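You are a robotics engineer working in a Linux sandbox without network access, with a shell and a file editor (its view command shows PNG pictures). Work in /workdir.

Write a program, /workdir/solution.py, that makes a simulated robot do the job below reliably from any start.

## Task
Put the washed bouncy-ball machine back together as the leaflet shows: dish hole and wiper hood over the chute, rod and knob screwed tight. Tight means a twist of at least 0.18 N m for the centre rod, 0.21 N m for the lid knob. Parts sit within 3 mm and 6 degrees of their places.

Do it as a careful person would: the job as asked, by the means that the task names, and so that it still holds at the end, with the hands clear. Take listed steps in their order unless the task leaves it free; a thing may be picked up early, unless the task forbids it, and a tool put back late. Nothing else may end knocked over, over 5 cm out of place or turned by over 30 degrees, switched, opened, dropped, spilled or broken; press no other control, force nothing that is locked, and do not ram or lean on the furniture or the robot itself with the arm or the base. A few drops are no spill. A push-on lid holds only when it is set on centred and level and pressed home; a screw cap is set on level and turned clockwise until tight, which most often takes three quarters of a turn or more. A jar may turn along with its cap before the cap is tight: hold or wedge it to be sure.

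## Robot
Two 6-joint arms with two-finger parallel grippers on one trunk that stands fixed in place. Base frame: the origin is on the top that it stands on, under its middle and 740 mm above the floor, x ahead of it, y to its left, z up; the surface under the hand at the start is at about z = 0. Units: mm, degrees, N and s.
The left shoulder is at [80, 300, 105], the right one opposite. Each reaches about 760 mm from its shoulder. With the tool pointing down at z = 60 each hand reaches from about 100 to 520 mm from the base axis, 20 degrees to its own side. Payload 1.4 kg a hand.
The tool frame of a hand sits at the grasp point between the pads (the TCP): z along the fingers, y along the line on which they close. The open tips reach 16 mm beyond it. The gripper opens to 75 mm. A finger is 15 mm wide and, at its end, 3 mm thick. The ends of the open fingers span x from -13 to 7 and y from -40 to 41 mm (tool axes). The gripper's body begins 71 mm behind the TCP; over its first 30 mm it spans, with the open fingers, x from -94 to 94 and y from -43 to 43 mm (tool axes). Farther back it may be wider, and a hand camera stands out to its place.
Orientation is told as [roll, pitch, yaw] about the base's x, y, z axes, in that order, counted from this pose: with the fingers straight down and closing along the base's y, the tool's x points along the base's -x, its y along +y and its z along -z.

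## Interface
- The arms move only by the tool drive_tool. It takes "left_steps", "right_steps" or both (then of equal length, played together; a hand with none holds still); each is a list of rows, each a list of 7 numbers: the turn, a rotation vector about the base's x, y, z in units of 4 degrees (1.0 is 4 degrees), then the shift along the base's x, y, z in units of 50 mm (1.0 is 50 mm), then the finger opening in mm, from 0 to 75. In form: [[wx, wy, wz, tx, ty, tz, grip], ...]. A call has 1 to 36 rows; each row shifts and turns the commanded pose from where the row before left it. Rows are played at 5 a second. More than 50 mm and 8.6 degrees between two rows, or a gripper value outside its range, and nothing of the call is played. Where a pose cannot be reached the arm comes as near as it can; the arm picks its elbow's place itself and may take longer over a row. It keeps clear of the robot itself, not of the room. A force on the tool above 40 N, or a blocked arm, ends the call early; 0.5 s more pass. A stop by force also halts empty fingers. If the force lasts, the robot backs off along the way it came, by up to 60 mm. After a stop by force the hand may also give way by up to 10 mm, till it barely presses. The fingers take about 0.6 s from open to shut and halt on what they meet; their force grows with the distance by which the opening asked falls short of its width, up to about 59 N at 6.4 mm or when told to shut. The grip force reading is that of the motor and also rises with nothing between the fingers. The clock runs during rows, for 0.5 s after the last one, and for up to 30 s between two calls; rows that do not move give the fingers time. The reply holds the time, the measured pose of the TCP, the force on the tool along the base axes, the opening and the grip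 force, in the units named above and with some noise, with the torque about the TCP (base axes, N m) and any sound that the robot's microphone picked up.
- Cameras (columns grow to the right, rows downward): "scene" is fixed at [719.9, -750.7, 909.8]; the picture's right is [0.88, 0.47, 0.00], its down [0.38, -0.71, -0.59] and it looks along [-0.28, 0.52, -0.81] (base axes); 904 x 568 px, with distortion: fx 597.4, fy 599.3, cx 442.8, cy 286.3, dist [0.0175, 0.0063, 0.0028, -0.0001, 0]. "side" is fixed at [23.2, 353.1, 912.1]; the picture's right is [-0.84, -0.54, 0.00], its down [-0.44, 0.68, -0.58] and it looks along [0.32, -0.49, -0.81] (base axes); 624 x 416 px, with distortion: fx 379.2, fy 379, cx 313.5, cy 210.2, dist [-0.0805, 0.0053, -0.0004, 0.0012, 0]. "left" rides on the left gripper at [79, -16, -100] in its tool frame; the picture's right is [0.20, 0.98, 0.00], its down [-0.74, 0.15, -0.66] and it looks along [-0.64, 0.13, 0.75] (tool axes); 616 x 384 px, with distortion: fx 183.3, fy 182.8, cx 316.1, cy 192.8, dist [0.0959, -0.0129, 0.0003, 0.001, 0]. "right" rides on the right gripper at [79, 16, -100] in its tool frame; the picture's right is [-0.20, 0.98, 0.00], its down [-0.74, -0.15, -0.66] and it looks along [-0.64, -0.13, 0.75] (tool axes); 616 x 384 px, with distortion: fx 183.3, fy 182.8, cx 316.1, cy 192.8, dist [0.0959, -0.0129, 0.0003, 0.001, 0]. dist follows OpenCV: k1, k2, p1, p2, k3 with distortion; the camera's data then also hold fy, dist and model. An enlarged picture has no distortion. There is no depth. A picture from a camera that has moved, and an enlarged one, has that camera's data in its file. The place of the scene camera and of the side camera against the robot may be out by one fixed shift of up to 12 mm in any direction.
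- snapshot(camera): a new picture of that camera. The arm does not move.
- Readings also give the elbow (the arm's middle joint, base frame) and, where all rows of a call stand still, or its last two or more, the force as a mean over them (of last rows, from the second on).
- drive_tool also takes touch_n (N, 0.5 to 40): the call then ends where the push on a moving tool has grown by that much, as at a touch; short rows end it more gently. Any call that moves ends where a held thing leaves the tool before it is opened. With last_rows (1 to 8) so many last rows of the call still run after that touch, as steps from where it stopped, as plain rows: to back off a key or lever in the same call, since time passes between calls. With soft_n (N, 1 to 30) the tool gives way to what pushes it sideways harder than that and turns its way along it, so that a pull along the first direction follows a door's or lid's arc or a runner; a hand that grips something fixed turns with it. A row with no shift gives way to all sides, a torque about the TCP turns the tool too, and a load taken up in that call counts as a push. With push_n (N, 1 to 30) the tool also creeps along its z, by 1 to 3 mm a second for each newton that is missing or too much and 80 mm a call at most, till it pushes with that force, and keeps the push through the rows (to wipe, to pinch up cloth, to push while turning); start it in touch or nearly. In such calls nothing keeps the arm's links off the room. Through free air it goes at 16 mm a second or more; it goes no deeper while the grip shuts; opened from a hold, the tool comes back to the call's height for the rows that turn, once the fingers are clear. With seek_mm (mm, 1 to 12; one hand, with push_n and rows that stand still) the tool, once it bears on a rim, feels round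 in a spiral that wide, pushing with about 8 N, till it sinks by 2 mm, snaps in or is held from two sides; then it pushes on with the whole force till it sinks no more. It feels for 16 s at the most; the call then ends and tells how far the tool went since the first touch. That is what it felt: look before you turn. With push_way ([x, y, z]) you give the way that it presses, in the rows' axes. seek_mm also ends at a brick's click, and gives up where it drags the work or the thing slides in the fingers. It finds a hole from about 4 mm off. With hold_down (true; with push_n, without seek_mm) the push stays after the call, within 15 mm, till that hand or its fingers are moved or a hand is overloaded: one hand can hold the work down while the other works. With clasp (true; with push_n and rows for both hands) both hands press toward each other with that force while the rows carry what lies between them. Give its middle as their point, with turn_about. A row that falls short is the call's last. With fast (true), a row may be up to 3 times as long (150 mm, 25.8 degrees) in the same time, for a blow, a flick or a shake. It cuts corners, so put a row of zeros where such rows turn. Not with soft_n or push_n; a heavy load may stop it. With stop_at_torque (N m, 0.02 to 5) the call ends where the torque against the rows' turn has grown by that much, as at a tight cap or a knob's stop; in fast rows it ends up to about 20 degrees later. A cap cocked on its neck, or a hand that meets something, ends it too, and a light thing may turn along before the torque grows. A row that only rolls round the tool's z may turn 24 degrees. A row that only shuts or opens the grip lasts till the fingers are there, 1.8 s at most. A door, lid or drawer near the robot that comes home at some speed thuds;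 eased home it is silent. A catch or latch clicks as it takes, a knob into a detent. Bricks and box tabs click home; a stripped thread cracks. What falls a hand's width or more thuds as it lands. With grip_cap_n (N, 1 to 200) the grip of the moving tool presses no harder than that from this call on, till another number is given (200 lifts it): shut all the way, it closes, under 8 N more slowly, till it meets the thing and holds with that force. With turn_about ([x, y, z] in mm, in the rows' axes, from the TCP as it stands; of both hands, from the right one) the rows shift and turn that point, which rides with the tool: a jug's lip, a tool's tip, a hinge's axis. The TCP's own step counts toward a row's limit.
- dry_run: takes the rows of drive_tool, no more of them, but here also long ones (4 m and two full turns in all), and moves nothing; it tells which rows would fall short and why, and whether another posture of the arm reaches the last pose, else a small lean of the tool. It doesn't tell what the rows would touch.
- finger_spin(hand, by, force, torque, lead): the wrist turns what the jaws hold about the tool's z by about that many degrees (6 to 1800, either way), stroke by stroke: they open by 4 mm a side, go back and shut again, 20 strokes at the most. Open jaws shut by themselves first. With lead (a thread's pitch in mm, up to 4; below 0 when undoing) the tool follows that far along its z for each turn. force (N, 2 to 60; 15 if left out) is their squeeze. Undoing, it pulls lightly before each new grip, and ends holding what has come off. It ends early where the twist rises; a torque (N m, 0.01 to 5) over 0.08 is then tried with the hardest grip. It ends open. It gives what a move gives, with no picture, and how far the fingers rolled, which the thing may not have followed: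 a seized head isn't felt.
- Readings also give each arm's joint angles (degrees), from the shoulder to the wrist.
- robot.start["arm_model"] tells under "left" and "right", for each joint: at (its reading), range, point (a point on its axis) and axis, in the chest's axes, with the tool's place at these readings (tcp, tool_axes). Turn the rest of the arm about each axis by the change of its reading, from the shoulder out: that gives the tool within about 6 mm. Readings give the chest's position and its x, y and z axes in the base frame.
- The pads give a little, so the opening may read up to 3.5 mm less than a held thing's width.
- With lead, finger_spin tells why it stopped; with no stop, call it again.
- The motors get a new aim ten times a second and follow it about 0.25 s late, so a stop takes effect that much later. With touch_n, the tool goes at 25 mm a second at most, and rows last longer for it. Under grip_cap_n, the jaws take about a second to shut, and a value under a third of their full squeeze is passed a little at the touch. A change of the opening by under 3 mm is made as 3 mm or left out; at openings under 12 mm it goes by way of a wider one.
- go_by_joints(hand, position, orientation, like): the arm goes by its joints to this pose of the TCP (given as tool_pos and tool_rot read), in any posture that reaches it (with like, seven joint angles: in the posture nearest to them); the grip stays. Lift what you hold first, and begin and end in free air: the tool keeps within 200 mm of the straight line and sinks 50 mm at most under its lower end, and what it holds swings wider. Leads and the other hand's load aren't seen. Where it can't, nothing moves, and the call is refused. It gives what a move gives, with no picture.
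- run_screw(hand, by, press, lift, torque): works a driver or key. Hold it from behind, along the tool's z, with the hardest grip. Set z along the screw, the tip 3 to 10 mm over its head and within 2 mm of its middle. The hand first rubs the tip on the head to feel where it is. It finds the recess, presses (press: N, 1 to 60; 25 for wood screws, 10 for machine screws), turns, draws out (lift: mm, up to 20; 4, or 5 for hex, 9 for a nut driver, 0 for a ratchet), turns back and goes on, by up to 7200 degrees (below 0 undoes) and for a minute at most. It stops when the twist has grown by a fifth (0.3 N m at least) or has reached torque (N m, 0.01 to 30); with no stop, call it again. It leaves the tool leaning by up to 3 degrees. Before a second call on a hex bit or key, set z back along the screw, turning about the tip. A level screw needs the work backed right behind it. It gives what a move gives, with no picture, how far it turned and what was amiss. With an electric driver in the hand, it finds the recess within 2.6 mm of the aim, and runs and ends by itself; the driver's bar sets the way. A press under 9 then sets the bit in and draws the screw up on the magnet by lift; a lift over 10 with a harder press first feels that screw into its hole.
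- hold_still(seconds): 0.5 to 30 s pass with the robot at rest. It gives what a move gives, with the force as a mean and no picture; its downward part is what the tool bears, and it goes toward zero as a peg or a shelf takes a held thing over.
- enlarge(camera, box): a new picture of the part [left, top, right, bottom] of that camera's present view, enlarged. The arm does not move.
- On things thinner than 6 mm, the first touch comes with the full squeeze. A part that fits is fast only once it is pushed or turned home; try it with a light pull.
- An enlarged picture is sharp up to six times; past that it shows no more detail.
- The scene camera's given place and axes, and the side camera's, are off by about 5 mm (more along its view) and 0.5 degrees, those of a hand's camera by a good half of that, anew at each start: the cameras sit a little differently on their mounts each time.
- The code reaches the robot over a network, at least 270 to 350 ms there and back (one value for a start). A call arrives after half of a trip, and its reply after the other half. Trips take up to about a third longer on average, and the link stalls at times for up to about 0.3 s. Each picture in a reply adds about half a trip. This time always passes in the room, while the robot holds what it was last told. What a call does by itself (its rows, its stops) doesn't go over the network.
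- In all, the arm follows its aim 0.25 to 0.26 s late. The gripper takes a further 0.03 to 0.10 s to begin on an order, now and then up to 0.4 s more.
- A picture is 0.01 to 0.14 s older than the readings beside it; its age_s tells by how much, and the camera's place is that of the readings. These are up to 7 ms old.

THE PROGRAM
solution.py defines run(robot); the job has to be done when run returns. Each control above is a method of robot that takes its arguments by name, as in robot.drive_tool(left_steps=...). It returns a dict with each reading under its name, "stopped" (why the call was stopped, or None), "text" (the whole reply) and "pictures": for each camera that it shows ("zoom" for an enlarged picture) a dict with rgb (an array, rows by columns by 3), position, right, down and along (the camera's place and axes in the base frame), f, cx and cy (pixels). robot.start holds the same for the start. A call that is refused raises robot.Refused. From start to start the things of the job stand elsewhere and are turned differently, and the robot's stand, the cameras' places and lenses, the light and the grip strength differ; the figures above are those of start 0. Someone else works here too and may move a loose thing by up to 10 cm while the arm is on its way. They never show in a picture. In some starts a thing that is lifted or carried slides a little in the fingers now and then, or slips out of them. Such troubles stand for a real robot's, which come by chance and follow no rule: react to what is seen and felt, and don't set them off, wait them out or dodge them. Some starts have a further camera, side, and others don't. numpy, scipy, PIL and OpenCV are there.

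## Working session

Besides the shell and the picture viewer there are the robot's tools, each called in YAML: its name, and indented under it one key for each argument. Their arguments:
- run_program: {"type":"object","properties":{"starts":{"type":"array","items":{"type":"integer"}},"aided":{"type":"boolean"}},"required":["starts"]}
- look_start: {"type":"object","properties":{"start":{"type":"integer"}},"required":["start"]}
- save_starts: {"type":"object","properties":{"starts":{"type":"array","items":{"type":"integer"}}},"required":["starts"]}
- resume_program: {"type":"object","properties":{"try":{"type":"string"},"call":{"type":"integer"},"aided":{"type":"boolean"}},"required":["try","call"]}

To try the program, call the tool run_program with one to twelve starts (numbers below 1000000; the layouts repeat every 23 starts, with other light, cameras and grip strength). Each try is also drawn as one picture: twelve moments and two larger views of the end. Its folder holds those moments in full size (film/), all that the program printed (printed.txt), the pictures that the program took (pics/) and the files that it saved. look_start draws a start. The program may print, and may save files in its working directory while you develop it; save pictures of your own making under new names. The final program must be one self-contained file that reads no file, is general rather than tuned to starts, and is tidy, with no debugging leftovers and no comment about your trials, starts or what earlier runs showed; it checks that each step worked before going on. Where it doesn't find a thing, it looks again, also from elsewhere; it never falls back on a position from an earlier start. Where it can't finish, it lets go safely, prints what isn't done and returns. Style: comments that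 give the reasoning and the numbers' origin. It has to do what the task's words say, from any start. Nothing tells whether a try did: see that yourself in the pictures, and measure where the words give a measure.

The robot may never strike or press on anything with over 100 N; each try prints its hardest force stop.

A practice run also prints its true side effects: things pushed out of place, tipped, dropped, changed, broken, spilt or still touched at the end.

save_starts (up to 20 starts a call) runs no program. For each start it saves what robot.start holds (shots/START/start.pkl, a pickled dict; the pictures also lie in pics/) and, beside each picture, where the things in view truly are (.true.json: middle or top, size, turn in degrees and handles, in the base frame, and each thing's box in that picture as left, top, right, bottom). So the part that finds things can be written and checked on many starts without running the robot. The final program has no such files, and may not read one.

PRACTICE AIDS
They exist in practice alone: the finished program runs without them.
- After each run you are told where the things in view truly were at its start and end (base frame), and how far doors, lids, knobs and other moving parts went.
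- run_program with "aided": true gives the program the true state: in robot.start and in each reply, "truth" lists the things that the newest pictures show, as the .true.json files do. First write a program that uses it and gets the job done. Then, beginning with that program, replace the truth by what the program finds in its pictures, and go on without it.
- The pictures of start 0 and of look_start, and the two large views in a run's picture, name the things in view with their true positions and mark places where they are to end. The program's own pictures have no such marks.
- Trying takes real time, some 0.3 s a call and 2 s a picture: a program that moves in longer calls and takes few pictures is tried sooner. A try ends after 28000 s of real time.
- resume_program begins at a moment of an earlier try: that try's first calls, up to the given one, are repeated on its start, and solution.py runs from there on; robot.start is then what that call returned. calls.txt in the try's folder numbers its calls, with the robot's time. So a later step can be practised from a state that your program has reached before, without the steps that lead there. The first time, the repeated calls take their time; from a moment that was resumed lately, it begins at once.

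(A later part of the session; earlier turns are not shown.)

```bash
cd /workdir; cat src/h_plan.py src/i_rig.py
```

```text
# ---------------------------------------------------------------- grasps

LIFT = 40  # mm that a hand goes straight up or down next to a part


class Grasp:
    """The tool's pose in a part's frame, closing on a level line and leaning about that line."""

    def __init__(self, x, y, low, bearing, width, cost, lean, top):
        R = turn(UP * (bearing - 90)) @ turn([0, -lean, 0]) @ TOOL_DOWN
        tip = min(R[2] @ (7, 0, 16), R[2] @ (-3, 0, 16))
        self.T = pose(R, (x - 9 * R[0, 2], y - 9 * R[1, 2], low - tip))
        self.low, self.width, self.lean, self.cost = low, width, lean, cost + abs(lean - 5) / 30
        self.wide, self.loose = min(75.0, width + 18), max(13.0, width + 7)
        # The empty hand comes and goes from above, but from the side where the part stands far above it.
        self.away = UP * LIFT if top - low < 30 else UP * 20 - 45 * unit(R[:, 2] * [1, 1, 0])

    def off(self, share):
        return shifted(self.T, self.away * share)


class Part:
    """seat: its place in the foot's frame. fold: in how many ways round it fits. weight: in N.

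    over: the height above the seat at which it clears the machine. gates: the heights at which it
    enters a narrow place on the way down. sites: where the fingers may close, as (x, y, height of
    the fingertips, bearing of the closing line, width, cost). A screw's seat is where its thread
    begins; thread is how far it goes down from there, and tight the twist (N m) that it needs.
    """

    def __init__(self, name, seat, fold, weight, over, gates, sites, thread=0.0, tight=None):
        self.name, self.shape, self.seat, self.fold, self.weight = name, SHAPES[name], flat(*seat), fold, weight
        self.over, self.gates, self.sites, self.thread, self.tight = over, gates, sites, thread, tight
        self.turns = np.array([flat(0, 0, 0, 360 * k / fold) for k in range(fold)])

    def grasps(self):
        """Those that the open hand can reach without touching the part."""
        flips = (0,) if self.fold % 2 == 0 and all(s[:2] == (0, 0) for s in self.sites) else (0, 180)
        grasps = [Grasp(x, y, low, bearing + flip, width, cost, lean, self.shape.high[2])
                  for x, y, low, bearing, width, cost in self.sites
                  for flip in flips for lean in (-30, -20, -10, 0, 10, 20, 28, 36, 44, 52, 60, 68, 76, 84)]
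        way = lambda g: np.array([g.off(share) for share in (0, 0.2, 0.5, 1)])
        return [g for g in grasps if min(gap_to(self.shape, np.eye(4), carried(way(g), hand_balls(side, g.loose + 2))).min()
                                         for side in SIDES) > 0.5]


def round_sites(radius, low, width, count, cost=0.0):
    angles = np.arange(count) * (360 if radius else 180) / count
    return [(radius * np.cos(np.radians(a)), radius * np.sin(np.radians(a)), low, a, width, cost) for a in angles]


ROUND = 24  # a round part is tried every 15 degrees
PITCH = 1.0  # mm that the M6 threads go down in a turn
FIRST_TURN = 30  # degrees by which a screw is turned into its thread before it is let go
PARTS = {part.name: part for part in (
    Part("foot", (0, 0, 0), 1, 8.0, 0, (), round_sites(0, 105, 14, 12)),
    Part("cup", (0, 29, 12), 2, 0.2, 30, (7,),
         [(0, 0, 17, 0, 56, 0), (0, 0, 24, 0, 56, 0.3), (0, 6, 24, 0, 56, 0.6), (0, 12.5, 25, 90, 2.8, 1),
          (0, 0, 22, 90, 27.8, 0), (17, 0, 22, 90, 27.8, 0.6), (-17, 0, 22, 90, 27.8, 0.6)]),
    Part("chute", (0, -44.6, 12), 1, 0.6, 30, (7,),
         [(0, 5, 12, 0, 38, 0), (0, 0, 21, 0, 38, 0.3), (0, -10, 17, 0, 38, 0.6), (0, -30.75, 8, 90, 2.5, 2),
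          (0, 0, 6, 90, 64, 1)]),
    Part("body", (0, 0, 12), 1, 3.0, 168, (33, 12),
         both(lambda s: (54.3 * s, 0, 76, 0, 3.4, 0)) + [(0, 54.3, 76, 90, 3.4, 0)]
         + both(lambda s: (54.3 * s, 25, 82, 0, 3.4, 1.5)) + both(lambda s: (54.3 * s, -25, 82, 0, 3.4, 1.5))),
    Part("mechanism", (0, -55.5, 56), 1, 1.7, 80, (56,), [(0, 1.45, 45.5, 90, 12.1, 0.5), (0, 1.45, 39, 90, 12.1, 0)]),
    Part("dish", (0, 0, 105), 1, 1.4, 85, (59, 7), round_sites(57, 13, 9.1, 16)),
    Part("wheel", (0, 0, 116), 1, 0.8, 72, (48, 13), round_sites(0, 14, 28, 12)),
    Part("wiper", (0, 0, 130), 1, 0.2, 50, (23, 12),
         [(0, 0, 11, 0, 26, 0), (0, 0, 15, 0, 26, 0.5), (0, 0, 15.5, 90, 26, 1.5)]),
    Part("rod", (0, 0, 159.5), ROUND, 0.9, 34, (4.5,),
         [(0, 0, 4, 0, 26, 0), (0, 0, 25, 0, 8, 0.5), (0, 0, 45, 0, 8, 1), (0, 0, 70, 0, 8, 1.5)], 6.5, 0.18),
    Part("globe", (0, 0, 131), ROUND, 1.1, 152, (12,), [(55, 0, 82, 0, 4, 0)]),
    Part("lid", (0, 0, 224), ROUND, 1.0, 64, (44, 6), [(0, 0, 20.5, 0, 36, 0)]),
    Part("knob", (0, 0, 260), ROUND, 0.5, 36, (8,), [(0, 0, 7, 0, 31.4, 0)], 4, 0.21),
)}


class Stand:
    """A part standing at T: what each grasp costs there, with the hand going straight up by lift
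    and turning clockwise by sweep. space(side, opening) gives the room to move in."""

    def __init__(self, part, T, linkages, space, lift=LIFT, sweep=0, opening="wide"):
        self.part, self.T, self.space, self.opening, self.checked = part, T, space, opening, {}
        way = [flat(0, 0, h) for h in np.linspace(0, lift, 4)] + [flat(0, 0, 0, -a) for a in range(sweep, 0, -25)]
        tools = T @ part.turns[:, None] @ np.array([[step @ g.T for step in way] + [g.off(1)] for g in part.grasps])[:, None]
        self.q, self.bound = {}, {}
        for side in SIDES:
            self.q[side], room = linkages[side].joints(tools)
            room = room.min(-1)
            self.bound[side] = np.where(room > 4, np.maximum(0, 14 - room) / 4, np.inf)

    def least(self, side):
        return self.bound[side].min(1)

    def best(self, side, g):
        """(cost, way round) of a grasp, once the room it needs has been checked."""
        if (side, g) not in self.checked:
            best, space = (np.inf, 0), self.space(side, getattr(self.part.grasps[g], self.opening))
            for k in np.argsort(self.bound[side][g]):
                if self.bound[side][g, k] >= best[0] - 0.2:
                    break
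                gap = space.gap(self.q[side][g, k], 12).min()
                if gap > 2:
                    best = min(best, (self.bound[side][g, k] + max(0, 8 - gap) / 4, k))
            self.checked[side, g] = best
        return self.checked[side, g]

    def costs(self):
        return {side: np.array([self.best(side, g)[0] for g in range(len(self.part.grasps))]) for side in SIDES}

    def choose(self, before, limit=np.inf):
        """The cheapest (cost, side, grasp) here, given what each grasp has cost before."""
        best = None
        for bound, side, g in sorted((c, side, g) for side in SIDES for g, c in enumerate(before[side] + self.least(side))):
            if bound >= limit:
                break
            cost = before[side][g] + self.best(side, g)[0]
            if cost < limit:
                limit, best = cost, (cost, side, g)
        return best

    def place(self, side, g):
        """The turn of the part under which that grasp is best."""
        return self.part.turns[self.best(side, g)[1]]


class Leg:
    """One carry: the arm, the grasp, how the part is turned for it at either end, and the spot
    on the table where it goes (None for its seat)."""

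    def __init__(self, part, side, g, take, put, spot):
        self.part, self.side, self.g, self.take, self.put, self.spot = part, side, g, take, put, spot
        self.name, self.grasp = part.name, part.grasps[g]


# ---------------------------------------------------------------- the robot

class Trouble(Exception):
    """A step did not work out."""


class Moved(Trouble):
    """A thing was found in a new place, so the plan is out of date."""


def ease(count):
    return (1 - np.cos(np.pi * np.arange(1, count + 1) / count)) / 2


class Rig:
    """The arms and cameras. All poses that go in and out are true ones, not readings."""

    def __init__(self, robot):
        self.robot, self.belief, self.rng = robot, Belief(), np.random.default_rng(0)
        self.lenses, self.mounts = robot.start["pictures"], {side: [] for side in SIDES}
        self.aim = {side: tool_of(side, robot.start) for side in SIDES}
        self.lag = {side: np.zeros(6) for side in SIDES}
        self.held = None  # the leg under way, while its part is in the hand
        self.grip = {side: float(np.clip(robot.start[side + "_width"], 0, 75)) for side in SIDES}
        self.take(robot.start)
        for camera, picture in self.lenses.items():
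            told = View(camera, picture).told
            # The spreads are the mounting errors that the task names.
            if camera in SIDES:
                self.belief.add(camera + " eye", inv(self.aim[camera]) @ told, spread(0.2, 0.2, 3.2, 3.2), camera)
            else:
                self.belief.add(camera + " eye", told, spread(0.5, 0.5, 8, 8))

    def take(self, reply):
        self.reply = reply
        for side in SIDES:
            self.belief.read(side, solve_joints(side, tool_of(side, reply))[0])
            self.belief.shapes[side] = make_fingers(round(self.width(side)))

    def width(self, side):
        return self.reply[side + "_width"]

    def wrench(self, side):
        return np.r_[self.reply[side + "_wrist_torque"], self.reply[side + "_force"]]

    def holds(self, side):
        return self.held is not None and self.held.side == side

    def frames(self, side):
        return self.belief.linkage(side).frames(self.belief.q[side])

    def joints(self, side, T):
        q, room = self.belief.linkage(side).joints(T)
        if np.min(room) < 0:
            raise Trouble("out of the %s arm's reach" % side)
        return q

    # Rows count from the commanded pose (the aim), which the robot doesn't tell, so it is tracked here.

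    def aim_for(self, side, q, press=0.0):
        """The aim under which the arm rests at q, its load borne, or pressed down by that many N."""
        if self.holds(side):
            centre = chain(side, q)[6][:3, :3] @ apply(self.belief.value[self.held.name], self.held.part.shape.middle)
            force = UP * (self.held.part.weight - press)
            q = q + give(side, q, np.r_[np.cross(centre, force) / 1000, force])
        return twisted(chain(side, q)[6], self.lag[side])

    def note_lag(self, side):
        """At rest in free air: friction leaves the arm a little off its goal, so aim off by as much."""
        miss = twist_to(self.aim_for(side, self.belief.q[side]), self.aim[side])
        self.lag[side] = self.lag[side] + miss * (0.9 if norm(miss[3:]) > 2.5 else 0.6)

    def play(self, side, aims, **options):
        """Sends the aim through these poses, one a row. Returns why it was stopped, or None."""
        way = [self.aim[side]]
        for T in aims:
            start, d = way[-1], twist_to(way[-1], T)
            count = int(max(norm(d[:3]) / 8, norm(d[3:]) / 45)) + 1  # within the limits of a row
            way += [twisted(start, d * (k + 1) / count) for k in range(count)]
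        rows = [[*map(float, twist_to(a, b) / [4, 4, 4, 50, 50, 50]), self.grip[side]] for a, b in zip(way, way[1:])]
        for first in range(0, len(rows), 36):
            self.take(self.robot.drive_tool(**{side + "_steps": rows[first:first + 36]}, **options))
            self.aim[side] = way[min(first + 36, len(rows))]
            stopped = self.reply["stopped"] or ("out of reach" if "out of reach" in self.reply["text"] else None)
            if stopped:
                # The aim is then left about where the tool got to.
                self.aim[side] = self.aim_for(side, self.belief.q[side])
                return stopped
        return None

    def move(self, side, stretches, free=True, press=0.0, **options):
        """Goes through lists of joint angles, halting after each so that the lagging arm cuts no corner."""
        off, aims = twist_to(self.aim_for(side, self.belief.q[side], press), self.aim[side]), []
        for qs in stretches:
            aims += [twisted(self.aim_for(side, q, press), off * (1 - t)) for q, t in zip(qs, ease(len(qs)))]
            aims, off = aims + aims[-1:], np.zeros(6)
        stopped = self.play(side, aims, **options)
        if free and not stopped:
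            self.note_lag(side)
        return stopped

    def glide(self, side, *goals, pace=8.0, **options):
        """Straight lines through these poses, at about pace mm a row, easing in and out."""
        stretches = []
        for start, T in zip((self.belief.pose(side), *goals), goals):
            d = twist_to(start, T)
            shares = ease(int(max(norm(d[3:]) / pace, norm(d[:3]) / 4)) + 3)
            stretches.append(self.joints(side, np.array([twisted(start, d * t) for t in shares])))
        stopped = self.move(side, stretches, **options)
        if stopped:
            raise Trouble("the %s hand was stopped: %s" % (side, stopped))

    def follow(self, side, corners):
        """Straight lines in joint angles; slower with a load."""
        stretches = []
        for a, b in zip(corners, corners[1:]):
            fine = chain(side, np.linspace(a, b, 20))[6]
            rates = np.array([twist_to(A, B) for A, B in zip(fine, fine[1:])]) * 19
            rows = max(np.linalg.norm(rates[:, 3:], axis=1).max() / 28, np.linalg.norm(rates[:, :3], axis=1).max() / 4.8)
            stretches.append(a + np.outer(ease(int(rows * (1.4 if self.holds(side) else 1)) + 3), b - a))
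        return self.move(side, stretches)

    def set_grip(self, side, opening, **options):
        self.grip[side] = float(opening)
        self.play(side, [self.aim[side]] * 3, **options)

    def photo(self, camera, X=None):
        """An enlarged picture that holds the points X, or the whole view."""
        lens, belief = self.lenses[camera], self.belief
        size = np.array(lens["rgb"].shape[1::-1], float)
        low, high = np.zeros(2), size
        if X is not None:
            x = apply(inv(belief.pose(camera + " eye")), X)
            x = np.clip(x[:, :2] / np.maximum(x[:, 2:], 10), -1.5, 1.5)
            k1, k2 = lens.get("dist", (0, 0))[:2]
            r2 = (x * x).sum(1, keepdims=True)
            uv = np.clip(x * (1 + k1 * r2 + k2 * r2 ** 2) * lens["f"] + [lens["cx"], lens["cy"]], 0, size)
            half = np.clip(((uv.max(0) - uv.min(0) + 8) / size).max(), 1 / 6, 1) * size / 2
            middle = np.clip((uv.max(0) + uv.min(0)) / 2, half, size - half)
            low, high = middle - half, middle + half
        reply = self.robot.enlarge(camera=camera, box=[int(round(v)) for v in (*low, *high)])
        view = View(camera + " eye", reply["pictures"]["zoom"])
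        if camera in SIDES:
            # The arm creeps on a little after its last reading, which the picture's pose tells.
            self.mounts[camera].append(inv(tool_of(camera, self.reply)) @ view.told)
            belief.read(camera, solve_joints(camera, view.told @ inv(np.mean(self.mounts[camera], 0)))[0])
        return self.masked(view)

    def masked(self, view):
        """Tells a view where it was taken from and what the robot hides in it."""
        view.T, balls = self.belief.pose(view.camera), [TRUNK + [0, 0, 0, 4]]
        for side in SIDES:
            frames = self.frames(side)
            balls += [carried(frames[k], b) for k, b in {**LINK_BALLS, 6: hand_balls(side, 75)[2 * len(FINGER):]}.items()]
        balls = np.vstack(balls)
        view.arms = balls[np.linalg.norm(balls[:, :3] - view.T[:3, 3], axis=1) > balls[:, 3] + 65]  # not the camera's bracket
        return view
```

```bash
cd /workdir; cat src/j_room.py
```

```text
# ---------------------------------------------------------------- looking and moving about

SEEN, SURE = 0.43, 0.75  # share of edges found: chance gives up to about 0.4, a true fit 0.5 to 0.95
SHIFT = 100  # mm by which someone may move a thing


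PARKED, PEERING = (-25, 68, 80), (-15, 82, 84)  # shoulder, elbow and wrist: out of the way, and looking at the table


def folded(side, outward=55, bends=PARKED):
    """An arm folded up high over its base, turned that far toward its own side."""
    return np.array([outward if side == "left" else -outward, *bends, 0.0, 0.0])


class Scout(Rig):
    def __init__(self, robot):
        super().__init__(robot)
        self.machine = ["foot"]

    def group(self, name):
        """The things that move with this one."""
        return list(self.machine) if name in self.machine else [name]

    def loose(self):
        """What stands on the table; the foot stands for all that is on it."""
        return [n for n in self.belief.shapes if self.belief.parent[n] is None]

    def note_table(self):
        """Whatever lies between the things and the robot's bases is surely table."""
        X = np.vstack([apply(self.belief.pose(n), SHAPES[n].corners) for n in self.loose()] + list(BASE.values()))
        self.table = Hull([(x, y, z) for x, y, _ in X for z in (-100, 100)])

    def around(self, names, camera):
        """Points round these things, as far out as they may be off."""
        belief = self.belief
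        doubt = max(np.sqrt(np.trace(belief.cov(n, camera + " eye")[3:, 3:])) for n in names)
        X = np.vstack([apply(belief.pose(n), belief.shapes[n].corners) for n in names])
        return np.vstack([X + d for d in np.vstack([np.eye(3), -np.eye(3)]) * (3 + 2 * doubt)])

    def judge(self, belief, view, names):
        """The belief fitted to a picture, and the share of each thing's edges that the picture bears out."""
        trial, sights = belief.fitted([view], names)
        scores = {}
        for name in names:
            # The machine is judged as a whole, since most of its parts show little.
            mine = [s for s in sights if s.thing in (self.group(name) if name == "foot" else [name])]
            count = sum(len(s.pts) for s in mine)
            if count > 25:
                # Glass shows only some of its edges, by chance as well as in a true fit.
                scores[name] = sum(len(s.pts) * s.match for s in mine) / count * (1.4 if belief.shapes[name].clear else 1)
        return trial, scores

    def jolt(self, belief, name, size=1):
        """Allows for a slide between the pads, or for a nudge on the table."""
        side = belief.parent[name]
        R = axes_of(belief.pose(side))
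        belief.blur(name, size ** 2 * (R @ np.diag(np.square([1, 5, 2, 7, 0.3, 7])) @ R.T if side else spread(0.03, 4, 4, 0.1)))

    def forget(self, name):
        self.belief.attach(name, None)
        self.belief.shapes.pop(name, None)

    def see(self, view, names, keep=True):
        """Fits things to a picture. Those that it doesn't bear out are left as they were.

        Tells for each whether it is there, or None where too little of it is in sight.
        """
        for name in set(names) - set(SIDES):
            self.belief.blur(name, spread(0.03, 0.08, 0.08, 0.03))
        trial, scores = self.judge(self.belief, view, names)
        weak = [n for n in scores if scores[n] < SURE and n in PARTS and self.belief.parent[n] != "foot"]
        if weak and keep:
            shaken = self.belief.copy()
            for name in weak:
                self.jolt(shaken, name)
            second = self.judge(shaken, view, names)[1]
            weak = [n for n in weak if second.get(n, 0) > max(SEEN, scores[n] + 0.06)]
            for name in weak:
                self.jolt(self.belief, name)
            if weak:
                trial, scores = self.judge(self.belief, view, names)
        there = {n: bool(scores[n] > SEEN) if n in scores else None for n in names}
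        if keep:
            right = [n for n in names if there[n] and not (n in self.machine and there.get("foot") is False)]
            if right:
                self.belief = trial if False not in there.values() else self.belief.fitted([view], right)[0]
        return there

    def look(self, camera, names, X=None):
        return self.see(self.photo(camera, self.around(names, camera) if X is None else X), names)

    def cameras(self, side):
        return sorted(self.lenses, key=lambda camera: (camera != side, camera in SIDES))

    def in_sight(self, camera, names):
        """How many edge samples of these things a camera could see now."""
        view = self.masked(View(camera + " eye", self.lenses[camera]))
        return sum(len(self.belief.outline(view, name, 200)[0]) for name in names)

    def confirm(self, side, name):
        """Is the thing where it is thought to be? Asks one camera after the other."""
        group = self.group(name)
        for camera in self.cameras(side):
            if self.in_sight(camera, group) > 30:
                there = self.look(camera, group)[group[0]]
                if there is not None:
                    return there
        return None

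    def look_round(self, side):
        """Checks all that this hand's camera sees, and finds again what has moved."""
        names = [n for name in self.loose() for n in self.group(name)]
        there = self.see(self.photo(side), names, keep=False)
        moved = [n for n in self.loose() if n in PARTS and there[n] is False and not self.confirm(side, n)]
        for name in moved:
            self.find(name)
        return moved

    def space(self, side, opening, things=None):
        """The room for an arm and its load; with things given, for a bare arm among those alone."""
        belief, mate = self.belief, SIDES[side == "left"]
        if things is not None:
            return Space(belief.linkage(side), things, opening)
        load = (self.held.part.shape, belief.value[self.held.name]) if self.holds(side) else None
        return Space(belief.linkage(side), self.things(), opening, arm_balls(mate, self.frames(mate)), load)

    def things(self, without=()):
        belief = self.belief
        things = {n: (shape, belief.pose(n), 0 if n in self.machine else 4 if n in PARTS else 8)
                  for n, shape in belief.shapes.items() if n not in (*SIDES, *without) and belief.parent[n] not in SIDES}
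        if "leaflet" in things:
            things["wall"] = (WALL, belief.pose("leaflet"), 0)
        return things

    def wary_space(self, side):
        """The room that is left wherever a part may have been moved to meanwhile."""
        space = self.space(side, self.grip[side] or self.width(side))
        for name in set(self.loose()) & set(PARTS):
            X = np.vstack([apply(self.belief.pose(n, name), SHAPES[n].corners) for n in self.group(name)])
            zone = pillar(round(np.hypot(*X[:, :2].T).max() + SHIFT, -1), round(X[:, 2].max(), -1))
            space.things[name + " zone"] = (zone, flat(*self.belief.pose(name)[:2, 3]), -10)
        return space

    def travel(self, side, q, wary=False):
        if np.abs(q - self.belief.q[side]).max() < 1:
            return
        near = self.space(side, self.grip[side] or self.width(side))
        for space, keep in [(self.wary_space(side), 20)] * wary + [(near, 25), (near, 10)]:
            corners = space.route(self.belief.q[side], q, self.rng, keep)
            if corners is not None:
                stopped = self.follow(side, corners)
                if stopped:
                    raise Trouble("the %s arm was stopped on its way: %s" % (side, stopped))
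                return
        raise Trouble("no free way for the %s arm" % side)

    def above(self, side, T, target=None):
        """Joint angles of a safe pose over T, if possible with the target well inside the hand's picture."""
        out = unit((T[:3, 3] - BASE[side]) * [1, 1, 0])
        # High up, the arm can only point outward.
        moves = np.array([(up, lean, back) for up in range(0, 320, 20) for lean in range(-40, 61, 10)
                          for back in range(-80, 241, 40)], float)
        poses = np.array([twisted(T, np.r_[np.cross(out, UP) * lean, UP * up - out * back]) for up, lean, back in moves])
        cost = np.abs(moves) @ [1, 2, 1.2]
        if target is not None:
            eyes = poses @ self.belief.value[side + " eye"]
            x = np.einsum("nij,ni->nj", eyes[:, :3, :3], target - eyes[:, :3, 3])
            cost += 15 * np.maximum(0, np.degrees(np.arctan2(np.abs(x[:, :2]), x[:, 2:])) - [45, 32]).sum(1)
        q, room = self.belief.linkage(side).joints(poses[np.argsort(cost)])
        space, q = self.wary_space(side), q[room > 6]
        for first in range(0, len(q), 30):
            free = np.flatnonzero(space.gap(q[first:first + 30]) > 22)
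            if len(free):
                return q[first + free[0]]
        return None

    def rise(self, side, name=None):
        q = self.above(side, self.belief.pose(side), name and self.belief.pose(name)[:3, 3])
        if q is not None:
            self.travel(side, q)

    def wake(self):
        """Nothing is known of the table yet, so the hands first go straight up, above all but the leaflet."""
        for side in SIDES:
            T = self.belief.pose(side)
            out = unit((T[:3, 3] - BASE[side]) * [1, 1, 0])
            self.glide(side, twisted(T, np.r_[np.cross(out, UP) * 35, UP * (250 - T[2, 3])]), pace=15)
            self.follow(side, [self.belief.q[side], folded(side)])

    def park(self, side):
        q = folded(side)
        if np.abs(self.belief.q[side] - q).max() > 5:
            self.rise(side)
            self.travel(side, q, wary=True)

    def approach(self, side, goal, name):
        """Crosses high over the table, makes sure that nothing has moved, and only then goes down."""
        lookout = self.above(side, goal(), self.belief.pose(name)[:3, 3] if name else goal()[:3, 3] * [1, 1, 0])
        self.rise(side)
        if lookout is not None:
            self.travel(side, lookout, wary=True)
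        if name is not None and self.confirm(side, name) is False:
            self.find(name)
            raise Moved(name)
        if self.look_round(side):
            raise Moved("a part")
        self.travel(side, self.joints(side, goal()))
```

```bash
cd /workdir; cat src/k_job.py; cat prog_aided.py truthinit.py dbg.py mk.py
```

```text
# ---------------------------------------------------------------- the job

class Job(Scout):
    def __init__(self, robot):
        super().__init__(robot)
        self.shunned = {}  # extra cost of grasps that have failed

    # ---- planning

    def stand(self, part, T, things, **way):
        space = functools.lru_cache(None)(lambda side, opening: self.space(side, opening, things))
        return Stand(part, T, {side: self.belief.linkage(side) for side in SIDES}, space, **way)

    def seat_stand(self, part, foot, things):
        return self.stand(part, foot @ part.seat, things, lift=part.over, sweep=FIRST_TURN if part.tight else 0, opening="loose")

    def lift_for(self, part):
        """How far a part has to go straight up from where it is to come free."""
        at = self.belief.pose(part.name, "foot")[:3, 3] - part.seat[:3, 3]
        top = part.over - at[2] if norm(at[:2]) < 40 else LIFT - self.belief.pose(part.name)[2, 3]
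        return max(top, 5.0)

    def plan(self, part):
        """The next carry: to the seat, or first to a spot on the table from where that is easier."""
        things = self.things([part.name])
        own = {side: np.array([g.cost + self.shunned.get((part.name, side, i), 0) for i, g in enumerate(part.grasps)])
               for side in SIDES}
        if self.held:
            first = {side: np.where((np.arange(len(own[side])) == self.held.g) & self.holds(side), own[side], np.inf)
                     for side in SIDES}
        else:
            here = self.stand(part, self.belief.pose(part.name), things, lift=self.lift_for(part))
            first = {side: own[side] + cost for side, cost in here.costs().items()}
        seat = self.seat_stand(part, self.belief.pose("foot"), things)
        best, end = seat.choose(first), seat
        # Setting the part down on the way counts as much as a few awkward grasps.
        limit = best[0] - 4 if best else np.inf
        if limit > 0:
            last, ways = {side: own[side] + cost for side, cost in seat.costs().items()}, []
            for x, y, cost in self.free_spots(part, things):
                for yaw in range(0, 360 // part.fold, 30):
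                    spot = self.stand(part, flat(x, y, 0, yaw), things)
                    ways.append((cost + sum(min((c[side] + spot.least(side)).min() for side in SIDES) for c in (first, last)),
                                 cost, spot))
            for bound, cost, spot in sorted(ways, key=lambda way: way[0])[:80]:
                if bound >= limit - 0.3:
                    break
                there = spot.choose(first, limit - cost)
                onward = there and spot.choose(last, limit - cost - there[0])
                if onward:
                    best, end, limit = there, spot, cost + there[0] + onward[0]
        if best is None:
            raise Trouble("no grasp reaches both the %s and its seat" % part.name)
        _, side, g = best
        return Leg(part, side, g, None if self.held else here.place(side, g), end.place(side, g), None if end is seat else end.T)

    def plan_screw(self, part):
        """The grip for turning a screw, and the longest stroke that it allows. On a thin shaft the pads would slip."""
        own = {side: np.array([g.cost + self.shunned.get((part.name, side, i), 0) if g.width > 20 else np.inf
                               for i, g in enumerate(part.grasps)]) for side in SIDES}
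        T, ways = raised(self.belief.pose("foot") @ part.seat, -part.thread), []
        for sweep in (120, 90, 65, 45, 30):
            stand = self.stand(part, T, self.things([part.name]), lift=part.thread, sweep=sweep)
            best = stand.choose(own)
            if best:
                ways.append((best[0] + 200 / sweep, sweep, Leg(part, *best[1:], stand.place(*best[1:]), None, None)))
        if not ways:
            raise Trouble("no grip can turn the " + part.name)
        return min(ways, key=lambda way: way[:2])[1:]

    def free_spots(self, part, things):
        """(x, y, cost) of places to set a part down: between where things stood, so surely on the table."""
        X = np.stack(np.meshgrid(np.arange(120, 560, 15), np.arange(-450, 451, 15), [10.0]), -1).reshape(-1, 3)
        X = X[self.table.distance(X) < 0]
        room = np.full(len(X), 150.0)
        for shape, T, pad in {**FIXTURES, **things}.values():
            room = np.minimum(room, Hull(apply(T, shape.corners) * [1, 1, 100] - 100 * UP).distance(X) - pad)
        room -= np.linalg.norm(part.shape.corners[:, :2], axis=1).max()
        spots = []
        for i in np.argsort(-room):
            if room[i] > 8 and all(norm(X[i, :2] - spot[:2]) > 55 for spot in spots):
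                spots.append((*X[i, :2], max(0, 30 - room[i]) / 15))
        return spots

    # ---- picking up and setting down

    def line_up(self, side, goal, look, within):
        """Looks and corrects till the tool is at goal(), within that many mm and degrees."""
        for attempt in range(6):
            look()
            miss = twist_to(self.belief.pose(side), goal())
            if max(norm(miss[:3]), norm(miss[3:5]), abs(miss[5]) - 2) < within * (1 + attempt / 4):
                return
            # A short step sticks in the joints' friction; a hop and a slow descent don't.
            self.glide(side, raised(goal(), 7), goal(), pace=4)
        raise Trouble("the %s hand can't be lined up" % side)

    def pick(self, leg):
        part, name, side, grasp = leg.part, leg.name, leg.side, leg.grasp
        tool = lambda share: self.belief.pose(name) @ leg.take @ grasp.off(share)

        def look():
            if self.look(side, [name])[name] is False:
                raise Trouble("lost sight of the " + name)

        self.grip[side] = grasp.wide
        self.approach(side, lambda: tool(1), name)
        self.line_up(side, lambda: tool(1), look, 2.0)
        self.glide(side, tool(0), pace=5)
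        self.line_up(side, lambda: tool(0), look, 1.6)
        self.set_grip(side, 0)
        if not grasp.width - 4.5 < self.width(side) < grasp.width + 2.5:
            self.set_grip(side, grasp.wide)
            raise Trouble("missed the " + name)
        self.held, start, lift = leg, self.belief.pose(side), self.lift_for(part)
        self.belief.add(name, inv(grasp.T), np.diag(np.square([1.5, 2.5, 2.5, 1.5, 0.6, 1.5])), side)
        self.glide(side, start, raised(start, lift))
        self.look(side, [name])

    def let_go(self, opening):
        """Hands the part's weight over to what it stands on, so that the hand doesn't spring up, and opens."""
        side, self.held = self.held.side, None
        self.glide(side, self.belief.pose(side), free=False)
        self.set_grip(side, opening)

    def withdraw(self, leg):
        self.glide(leg.side, self.belief.pose(leg.side) @ inv(leg.grasp.T) @ leg.grasp.off(1), pace=6)

    def put_down(self, leg):
        name, side = leg.name, leg.side
        tool = lambda h: raised(leg.spot, h) @ leg.put @ inv(self.belief.value[name])
        self.approach(side, lambda: tool(LIFT), None)
        self.look(side, [name])
        self.glide(side, tool(LIFT), tool(14))
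        self.lower(leg, tool, 14, -12)
        T = self.belief.pose(name)
        self.let_go(leg.grasp.wide)
        self.belief.add(name, flat(*T[:2, 3], 0, yaw_of(T)), spread(0.03, 3, 5, 0.1))
        self.withdraw(leg)
        self.look(side, [name])

    # ---- putting in

    def height(self, leg, tool):
        """How far the held part is above where tool(0) would put it."""
        part = self.belief.value[leg.name]
        return ((self.belief.pose(leg.side) - tool(0)) @ part)[2, 3]

    def lower(self, leg, tool, start, end):
        """Goes down in short steps, since a soft wrist slides off what it is pressed on. Tells if it got there."""
        for h in np.linspace(start, end, int(np.ceil((start - end) / 4.5)) + 1)[1:]:
            self.move(leg.side, [self.joints(leg.side, np.array([tool(h + 2), tool(h)]))], free=False)
            if self.height(leg, tool) > h + 5:
                return False
        return True

    def sway(self, leg, T, radius, sink):
        """Circles round the tool pose T, pressing straight down just so hard that a free part would sink that far."""
        side, part = leg.side, self.belief.value[leg.name]
        q = self.joints(side, T)
        soft = ((self.aim_for(side, q) - self.aim_for(side, q, 1.0)) @ part)[2, 3]
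        t = np.arange(1, 25) / 24
        size, a = np.sin(np.pi * t), 6 * np.pi * t
        way = [twisted(T, s * np.array([0, 0, 1.5 * np.sin(0.6 * b), radius * np.cos(b), radius * np.sin(b), 0]), (T @ part)[:3, 3])
               for s, b in zip(size, a)]
        self.move(side, [[q, q], self.joints(side, np.array(way))], free=False, press=min(sink / soft, leg.part.weight + 4))

    def watch(self, leg, h, slip):
        """A look at the held part and the machine, either of which may have slipped by about that much."""
        belief, name = self.belief, leg.name
        belief.blur(name, spread(slip, slip, 0.7 * slip, 0.7 * slip))
        belief.blur("foot", spread(0.05, slip, slip, 0.05))
        seat = belief.pose("foot") @ leg.part.seat
        X = np.vstack([self.around([name], leg.side), apply(seat, leg.part.shape.corners),
                       *(seat[:3, 3] + d for d in np.vstack([np.eye(3), -np.eye(3)]) * 45)])
        there = self.look(leg.side, [name] + self.machine, X)
        if there["foot"] is False or there[name] is False:
            raise Trouble("lost sight of the " + (name if there["foot"] else "machine"))

    def insert(self, leg):
        part, name, side = leg.part, leg.name, leg.side
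        seat = lambda h: self.belief.pose("foot") @ raised(part.seat, h) @ leg.put
        tool = lambda h: seat(h) @ inv(self.belief.value[name])
        self.approach(side, lambda: tool(part.over), "foot")
        self.watch(leg, part.over, 1.0)
        self.glide(side, tool(part.over))
        for attempt in range(4):
            h = part.gates[0] + 5
            self.glide(side, tool(h + 7), tool(h), pace=6)
            self.line_up(side, lambda: tool(h), lambda: self.watch(leg, h, 0.3), 0.7)
            for goal in [gate + 5 for gate in part.gates[1:]] + [-3]:
                while not self.lower(leg, tool, h, goal) and self.height(leg, tool) > 2:
                    h = self.height(leg, tool)
                    self.sway(leg, tool(h), 3.5, 8)
                    if self.height(leg, tool) > h - 2:
                        break
                    h = self.height(leg, tool)
                h = self.height(leg, tool)
                if h > goal + 6:
                    break
                if goal < 0:
                    self.sway(leg, tool(max(h, 0)), 1.5, 14)
                self.watch(leg, h, 0.6)
            miss = twist_to(seat(0), self.belief.pose(name))
            if norm(miss[3:5]) < 2.5 and abs(miss[5]) < 2 and norm(miss[:3]) < 3.5:
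                return miss
            self.glide(side, raised(self.belief.pose(side), 6), tool(part.gates[0] + 14), pace=5, free=False)
            self.watch(leg, h, 1.5)
        raise Trouble("the %s doesn't go in" % name)

    def swing(self, side, T, axis, start, end, **options):
        """Turns the tool pose T clockwise about an upright axis, from one angle to the other."""
        angles = start + (end - start) * ease(int(abs(end - start) / 4) + 3)
        return self.move(side, [self.joints(side, np.array([twisted(T, np.r_[-a * UP, 0, 0, 0], axis) for a in angles]))],
                         free=False, **options)

    def release(self, leg):
        part, name, side = leg.part, leg.name, leg.side
        if part.tight:
            self.swing(side, self.belief.pose(side), self.belief.pose(name)[:3, 3], 0, FIRST_TURN, press=part.weight + 1)
        self.belief.attach(name, "foot")
        self.let_go(leg.grasp.loose)
        self.belief.blur(name, spread(1.2, 1.5, 0.8, 1))
        self.machine.append(name)
        self.withdraw(leg)
        self.rise(side, name)
        for camera in self.cameras(side):
            if self.in_sight(camera, [name]) > 30 and self.look(camera, self.machine)[name] and self.seated(part):
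                return
        self.machine.remove(name)
        self.belief.attach(name, None)
        raise Trouble("the %s didn't stay in its place" % name)

    def seated(self, part):
        """Is it within the task's 3 mm and 6 degrees, with something to spare for the error of looking?"""
        miss = twist_to(part.seat, self.belief.pose(part.name, "foot"))
        return (norm(miss[3:5]) < 2.5 and abs(miss[5]) < 2.2 and norm(miss[:2]) < 3.5
                and (part.fold == ROUND or abs(wrap(yaw_of(self.belief.pose(part.name, "foot")), 360 / part.fold)) < 5))

    # ---- screwing

    def tighten(self, leg, sweep):
        part, name, side, grasp = leg.part, leg.name, leg.side, leg.grasp
        axis = lambda: self.belief.pose(name)[:3, 3]
        tool = lambda share=0: pose(self.belief.pose("foot")[:3, :3], axis()) @ leg.take @ grasp.off(share)

        def look():
            self.belief.blur(name, spread(0.05, 0, 0.05, 0.4))
            self.belief.blur("foot", spread(0.02, 0.5, 0.3, 0.02))
            if self.look(side, self.machine, axis() + 70 * np.vstack([np.eye(3), -np.eye(3)]))["foot"] is False:
                raise Trouble("lost sight of the machine")

        self.grip[side] = grasp.wide
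        self.approach(side, lambda: tool(1), "foot")
        self.line_up(side, lambda: tool(1), look, 2.0)
        self.glide(side, tool(), pace=5)
        self.line_up(side, tool, look, 1.5)
        firm = 0
        for turned in range(0, int(360 * (part.thread + 2) / PITCH), sweep):
            self.set_grip(side, 0)
            if abs(self.width(side) - grasp.width) > 4:
                raise Trouble("missed the " + name)
            # Near the thread's end the twist is read every few degrees. It reads up to 0.13 N m of mere friction.
            left = min(self.belief.value[name][2, 3] - part.seat[2, 3], -PITCH * turned / 360) + part.thread
            marks = np.linspace(0, sweep, 2 if left > 1.5 else sweep // 15 + 1)
            for start, end in zip(marks, marks[1:]):
                stopped = self.swing(side, tool(), axis(), start, end, stop_at_torque=0.6)
                firm += self.wrench(side)[2] > part.tight + 0.13 or (left < 1.5 and "torque" in str(stopped))
                if stopped or firm == 3:
                    break
            self.set_grip(side, grasp.wide)
            self.swing(side, tool(), axis(), yaw_of(tool() @ inv(self.belief.pose(side))), 0)
            look()
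            if firm == 3:
                self.withdraw(leg)
                return
        raise Trouble("the %s doesn't get tight" % name)

    # ---- the steps, and what to do after a mishap

    def back_out(self, leg):
        """Takes the hand, with its load if it still has one, away from what it was working on."""
        name, side = leg.name, leg.side
        if self.held and self.width(side) < max(0.7, leg.grasp.width - 5):
            self.held = None
            self.forget(name)
        if self.held:
            self.glide(side, raised(self.belief.pose(side), self.lift_for(leg.part)), pace=5, free=False)
        else:
            if self.grip[side] == 0:
                self.set_grip(side, leg.grasp.loose)
            if self.space(side, self.grip[side]).gap(self.belief.q[side]) < 15:
                self.withdraw(leg)

    def recover(self, leg):
        name, side = leg.name, leg.side
        self.shunned[name, side, leg.g] = self.shunned.get((name, side, leg.g), 0) + 2
        for step in (lambda: self.back_out(leg), lambda: self.rise(side)):
            with contextlib.suppress(Trouble):
                step()
        if self.held:
            self.jolt(self.belief, name, 2)
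            self.look(side, [name])
        elif name not in self.machine and not (name in self.belief.shapes and self.confirm(side, name)):
            self.find(name)
        if self.confirm(side, "foot") is False:
            self.find("foot")

    def install(self, part):
        """Carries a part to its seat and, if it is a screw, tightens it."""
        mishaps = 0
        for _ in range(30):
            sweep, leg = self.plan_screw(part) if part.name in self.machine else (0, self.plan(part))
            try:
                self.park(SIDES[leg.side == "left"])
                if sweep:
                    return self.tighten(leg, sweep)
                if not self.held:
                    self.pick(leg)
                self.held = leg
                if leg.spot is not None:
                    self.put_down(leg)
                    continue
                self.insert(leg)
                self.release(leg)
                if not part.tight:
                    return
            except Moved:
                pass
            except Trouble:
                mishaps += 1
                if mishaps > 8:
                    raise
                self.recover(leg)
        raise Trouble("the %s never gets to its place" % part.name)
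START = int(os.getcwd().split('start')[-1]) if 'start' in os.getcwd() else -1
def truth_find(self, name):
    log('>> FIND(truth)', name)
    for cam in self.lenses: self.photo(cam)
    t = self.robot.truth[name]; T = truth_pose(t); log('   moved by', (T - self.belief.pose(name))[:3, 3], t)
    if t['tilt'] > 3 or t['foot_top_z'][0] > 3: raise RuntimeError('tumbled ' + name)
    self.belief.add(name, T, spread(.03, 2, 2, .1)); self.belief.shapes[name] = SHAPES[name]

Scout.find = truth_find
def collect(job):
    data = []
    def shoot(cam, boxes):
        h, w = job.lenses[cam]['rgb'].shape[:2]
        for b in boxes:
            box = [int(round(v)) for v in np.array(b) * [w, h, w, h]]
            p = dict(job.robot.enlarge(camera=cam, box=box)['pictures']['zoom']); p['rgb'] = cv2.imencode('.png', p['rgb'])[1]
            data.append((cam, box, p, {k: v for k, v in job.reply.items() if k not in ('pictures', 'truth')}))
    tiles = lambda rows: [(0, 0, 1, 1)] + [(i / 3, j / 3, (i + 1) / 3, (j + 1) / 3) for j in range(rows) for i in range(3)]
    for cam in job.lenses:
        if cam not in SIDES: shoot(cam, tiles(3))
    for side in SIDES:
        for out in (45, 0, -50):
            job.follow(side, [job.belief.q[side], folded(side, out, PEERING)])
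            shoot(side, tiles(2))
        job.follow(side, [job.belief.q[side], folded(side)])
    pickle.dump((data, job.robot.truth), open('survey.pkl', 'wb'))

def calibrate(job):
    for cam in job.lenses:
        if cam not in SIDES: job.see(job.photo(cam), sorted(job.loose(), key=lambda n: -job.in_sight(cam, [n])))
    for side in SIDES:
        job.look(side, [side])
        for out in (20, -35):
            job.travel(side, folded(side, out, PEERING))
            job.see(job.photo(side), sorted(job.loose(), key=lambda n: -job.in_sight(side, [n])))
        job.travel(side, folded(side))


def run(robot):
    spy = Spy(robot)
    SAVE['views'] = True
    job = Job(spy)
    try:
        job.wake()
        if 35 <= START <= 45: collect(job)
        else:
            for cam in job.lenses: job.photo(cam)
        init_truth(job, spy.truth.values())
        calibrate(job)
        save_state(job, 'start')
        for name, part in list(PARTS.items())[1:]:
            job.install(part)
            save_state(job, name)
        for side in SIDES: job.park(side)
    except Exception:
        log(traceback.format_exc()); print('ERR', traceback.format_exc().split('\n')[-2][-100:])
NAMES={'machine foot':'foot','coin cup':'cup','ball chute':'chute','machine body':'body','coin mechanism':'mechanism','hopper dish':'dish','pocket wheel':'wheel','wiper plate':'wiper','clear globe':'globe','machine lid':'lid','centre rod':'rod','lid knob':'knob','ball machine leaflet':'leaflet','sealed jar of bouncy balls':'jar'}
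def truth_pose(t):
    n=NAMES.get(t['name']); return flat(*t['centre'][:2],0,t['yaw'])@flat(0,{'foot':8,'wiper':4.6}.get(n,0))
def init_truth(job,truth):
    b=job.belief
    for t in truth:
        n=NAMES.get(t['name']); T=truth_pose(t)
        if n not in SHAPES: continue
        b.add(n,T,spread(.03,1.5 if n not in('rod','globe','lid','knob','jar') else .01,1.5,.1)); b.shapes[n]=SHAPES[n]
    job.note_table()
# ---- debugging wrapper (never part of the final program)
import pickle, time, traceback, os
np.set_printoptions(precision=2, suppress=True, linewidth=200)
LOG = open('log.txt', 'w')
def log(*a):
    print(*a, file=LOG, flush=True)
class Spy:
    def __init__(self, robot, n=0):
        self._r, self.n, self.truth, self.start, self.t = robot, n, {}, robot.start, 0
        self.Refused = robot.Refused
        self._note(robot.start)
    def _note(self, r):
        for t in r.get('truth', []): self.truth[NAMES.get(t['name'], t['name'])] = dict(t, n=self.n)
        self.t = r.get('t', self.t)
    def __getattr__(self, k):
        f = getattr(self._r, k)
        def g(**kw):
            r = f(**kw); self.n += 1; self._note(r)
            if k != 'enlarge':
                s = 'left' if 'left_steps' in kw or kw.get('hand') == 'left' else 'right'
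                log('  #%d t%.0f %s %s n%d %s' % (self.n, self.t, k[:4], s[0], len(kw.get(s + '_steps', ())), {a: b for a, b in kw.items() if 'steps' not in a} or ''),
                    r.get(s + '_tool_pos'), 'F', r.get(s + '_force'), 'M', r.get(s + '_wrist_torque'), 'w', r.get(s + '_width'), r.get('stopped') or '', r.get('sound') or '')
                extra = [l for l in r['text'].split('\n') if l.strip() and not l.startswith(('left_', 'right_', 'chest', 't:', 'truth')) and 'joints allow' not in l and 'every row is in' not in l]
                if extra: log('     TEXT', ' | '.join(extra)[:400])
            return r
        return g
def true_err(job, n):
    t = job.robot.truth.get(n)
    if t is None or t['n'] != job.robot.n or n not in SHAPES: return ''
    T = job.belief.pose(n); c = apply(T, SHAPES[n].middle)
    return 'err%s yaw%.1f tilt%.1f/%.1f' % (np.round(c - t['centre'], 1), wrap(yaw_of(T) - t['yaw'], 360 / PARTS[n].fold if n in PARTS else 360), tilt_of(T), t.get('tilt', 0))
def true_seat(job, n):
    t, f = job.robot.truth.get(n), job.robot.truth.get('foot')
    if t is None or f is None: return ''
    F = truth_pose(f); S = F @ raised(PARTS[n].seat, -PARTS[n].thread * (n in job.machine))
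    d = F[:3, :3].T @ (np.array(t['centre']) - apply(S, SHAPES[n].middle))
    return 'TRUE %s yaw %.0f tilt %.0f (#%d)' % (np.round(d, 1), wrap(t['yaw'] - f['yaw'], 360 / PARTS[n].fold), t.get('tilt', 0), t['n'])
SAVE = dict(pics=True, views=False)
_see = Scout.see
_fitted = Belief.fitted
LAST = {}
def fitted(self, views, names):
    trial, sights = _fitted(self, views, names)
    LAST.update({s.thing: (s.match, len(s.pts)) for s in sights}); return trial, sights
Belief.fitted = fitted
def see(self, v, names, *a, **k):
    before = self.belief.copy(); t0 = time.process_time(); LAST.clear()
    if SAVE['views']:
        os.makedirs('v', exist_ok=True)
        b = before.copy(); b.shapes = {n: (None if n in SHAPES else s) for n, s in b.shapes.items()}
        open('v/%04d.pkl' % self.robot.n, 'wb').write(dumb((b, [dict(vars(v), smooth=None, fields={})], names, self.robot.truth)))
    out = _see(self, v, names, *a, **k)
    wide = k.get('keep') is False
    rel = true_seat(self, self.held.name) if self.held and 'foot' in names and not wide else ''
    if rel:
        d = twist_to(self.held.part.seat @ self.held.put, self.belief.pose(self.held.name, 'foot')); rel += ' BELIEF %s' % np.round(d[[3, 4, 5, 2, 0, 1]], 1)
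    log(' see #%d %s %.1fs' % (self.robot.n, v.camera[:-4], time.process_time() - t0),
        '; '.join('%s%s %.2f/%d%s' % (n[:4], {True: '', False: '!!', None: '?'}[s], *LAST.get(n, (0, 0)), ' ' + true_err(self, n) if i < 1 and not rel and not wide else '') for i, (n, s) in enumerate(out.items()) if (not wide and (i == 0 or s is not None)) or s is False or (s and LAST[n][0] < .5)), rel)
    if SAVE['pics']:
        os.makedirs('o', exist_ok=True)
        im = np.clip(v.rgb[..., ::-1] * 1.0, 0, 255).astype(np.uint8)
        for b, col in ((before, (0, 0, 255)), (self.belief, (0, 255, 255))):
            for n in names:
                pts, _ = b.outline(v, n, 200)
                for u in v.project(apply(b.pose(n), pts))[0]:
                    cv2.circle(im, (int(u[0] * 16), int(u[1] * 16)), 9, col, -1, cv2.LINE_AA, 4)
        cv2.imwrite('o/%04d.jpg' % self.robot.n, im, [1, 85])
    return out
Scout.see = see
def traced(name):
    f = getattr(Job, name)
    def g(self, *a, **k):
        log('>> %s #%d' % (name, self.robot.n), *[getattr(x, 'name', None) or (x if isinstance(x, str) else '') for x in a])
        try: r = f(self, *a, **k)
        except Trouble as e:
            if not getattr(e, 'told', 0): log('!! TROUBLE in %s: %r' % (name, e)); e.told = 1
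            raise
        if isinstance(r, Leg): log('   leg', r.side, 'lean', r.grasp.lean, 'low', r.grasp.low, 'w', r.grasp.width, 'to', 'seat' if r.spot is None else r.spot[:2, 3])
        elif name == 'plan_screw': log('   sweep', r[0], r[1].side, 'lean', r[1].grasp.lean)
        elif r is not None and name != 'plan': log('<< %s' % name, r)
        if name in ('insert', 'release', 'tighten'): log('  ', a[0].name, true_seat(self, a[0].name))
        return r
    setattr(Job, name, g)
for _n in ('plan', 'pick', 'insert', 'release', 'put_down', 'tighten', 'plan_screw', 'survey', 'find', 'check', 'sway', 'approach', 'recover'):
    if hasattr(Job, _n): traced(_n)
def report(job, name):
    job.photo('scene' if name not in job.robot.truth else [s for s in SIDES if np.abs(job.belief.q[s] - folded(s)).max() > 6][0]); t, f = job.robot.truth[name], job.robot.truth['foot']
    log('   TRUTH', t['centre'], t['yaw'], t['tilt'], t['foot_top_z'], f['centre'], f['yaw'], 'wiper', job.robot.truth['wiper']['yaw'], 'belief z %.1f' % job.belief.value[name][2, 3])
Job.report = report
_play = Rig.play
def play(self, side, aims, **k):
    r = _play(self, side, aims, **k)
    if not r and SAVE.get('lag'): log('       lag', np.round(twist_to(self.aim[side], tool_of(side, self.reply)), 1))
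    return r
Rig.play = play
def save_state(job, tag):
    keep = {k: v for k, v in vars(job).items() if k != 'robot'}
    if job.held: keep['held'] = copy.copy(job.held); keep['held'].part = None
    b = keep['belief'] = job.belief.copy()
    b.shapes = {n: (None if n in SHAPES else s) for n, s in b.shapes.items()}
    pickle.dump((job.robot.n, job.robot.truth, dumb(keep)), open('state_%s.pkl' % tag, 'wb'))
    log('== state %s at call %d' % (tag, job.robot.n))
class _P(pickle.Pickler):
    def reducer_override(self, o):
        if type(o).__name__ in ('Belief', 'Shape', 'Hull', 'Lathe', 'Leg', 'Grasp', 'View'): return (dict, ({'__cls': type(o).__name__, **vars(o)},))
        return NotImplemented
def dumb(o):
    import io
    f = io.BytesIO(); _P(f).dump(o); return f.getvalue()
def undumb(o):
    if isinstance(o, dict):
        d = {k: undumb(v) for k, v in o.items()}
        if '__cls' in d:
            x = object.__new__(globals()[d.pop('__cls')]); x.__dict__.update(d); return x
        return d
    if isinstance(o, list): return [undumb(v) for v in o]
    if isinstance(o, tuple): return tuple(undumb(v) for v in o)
    return o
def load_state(robot, path):
    n, truth, keep = pickle.load(open(path, 'rb'))
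    job = object.__new__(Job); job.__dict__.update(undumb(pickle.loads(keep)))
    job.belief.shapes = {n: SHAPES.get(n, s) for n, s in job.belief.shapes.items()}
    if job.held: job.held.part = PARTS[job.held.name]
    if robot is not None:
        job.robot = Spy(robot, n); job.robot.truth = {**truth, **job.robot.truth}
    return job

LAGS = []
_note_lag = Rig.note_lag
def note_lag(self, side):
    held = self.held.name if self.holds(side) else None
    LAGS.append((self.robot.n, side, self.aim[side], self.belief.q[side], held, held and self.belief.value[held], self.wrench(side), self.lag[side]))
    pickle.dump(LAGS, open('lags.pkl', 'wb'))
    return _note_lag(self, side)
Rig.note_lag = note_lag
START = int(os.getcwd().split('start')[-1]) if 'start' in os.getcwd() else -1
def truth_find(self, name):
    log('>> FIND(truth)', name)
    for cam in self.lenses: self.photo(cam)
    T = truth_pose(self.robot.truth[name]); log('   moved by', (T - self.belief.pose(name))[:2, 3])
    self.belief.add(name, T, spread(.03, 2, 2, .1))
import sys,dev
src=dev.load(*'abcdefghijklmnop')
if len(sys.argv)>1: src+=open('/workdir/truthinit.py').read()+open('/workdir/dbg.py').read()+open(sys.argv[1]).read()
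compile(src,'solution.py','exec')
open('/workdir/solution.py','w').write(src)
print(len(src.split('\n')),'lines')
```

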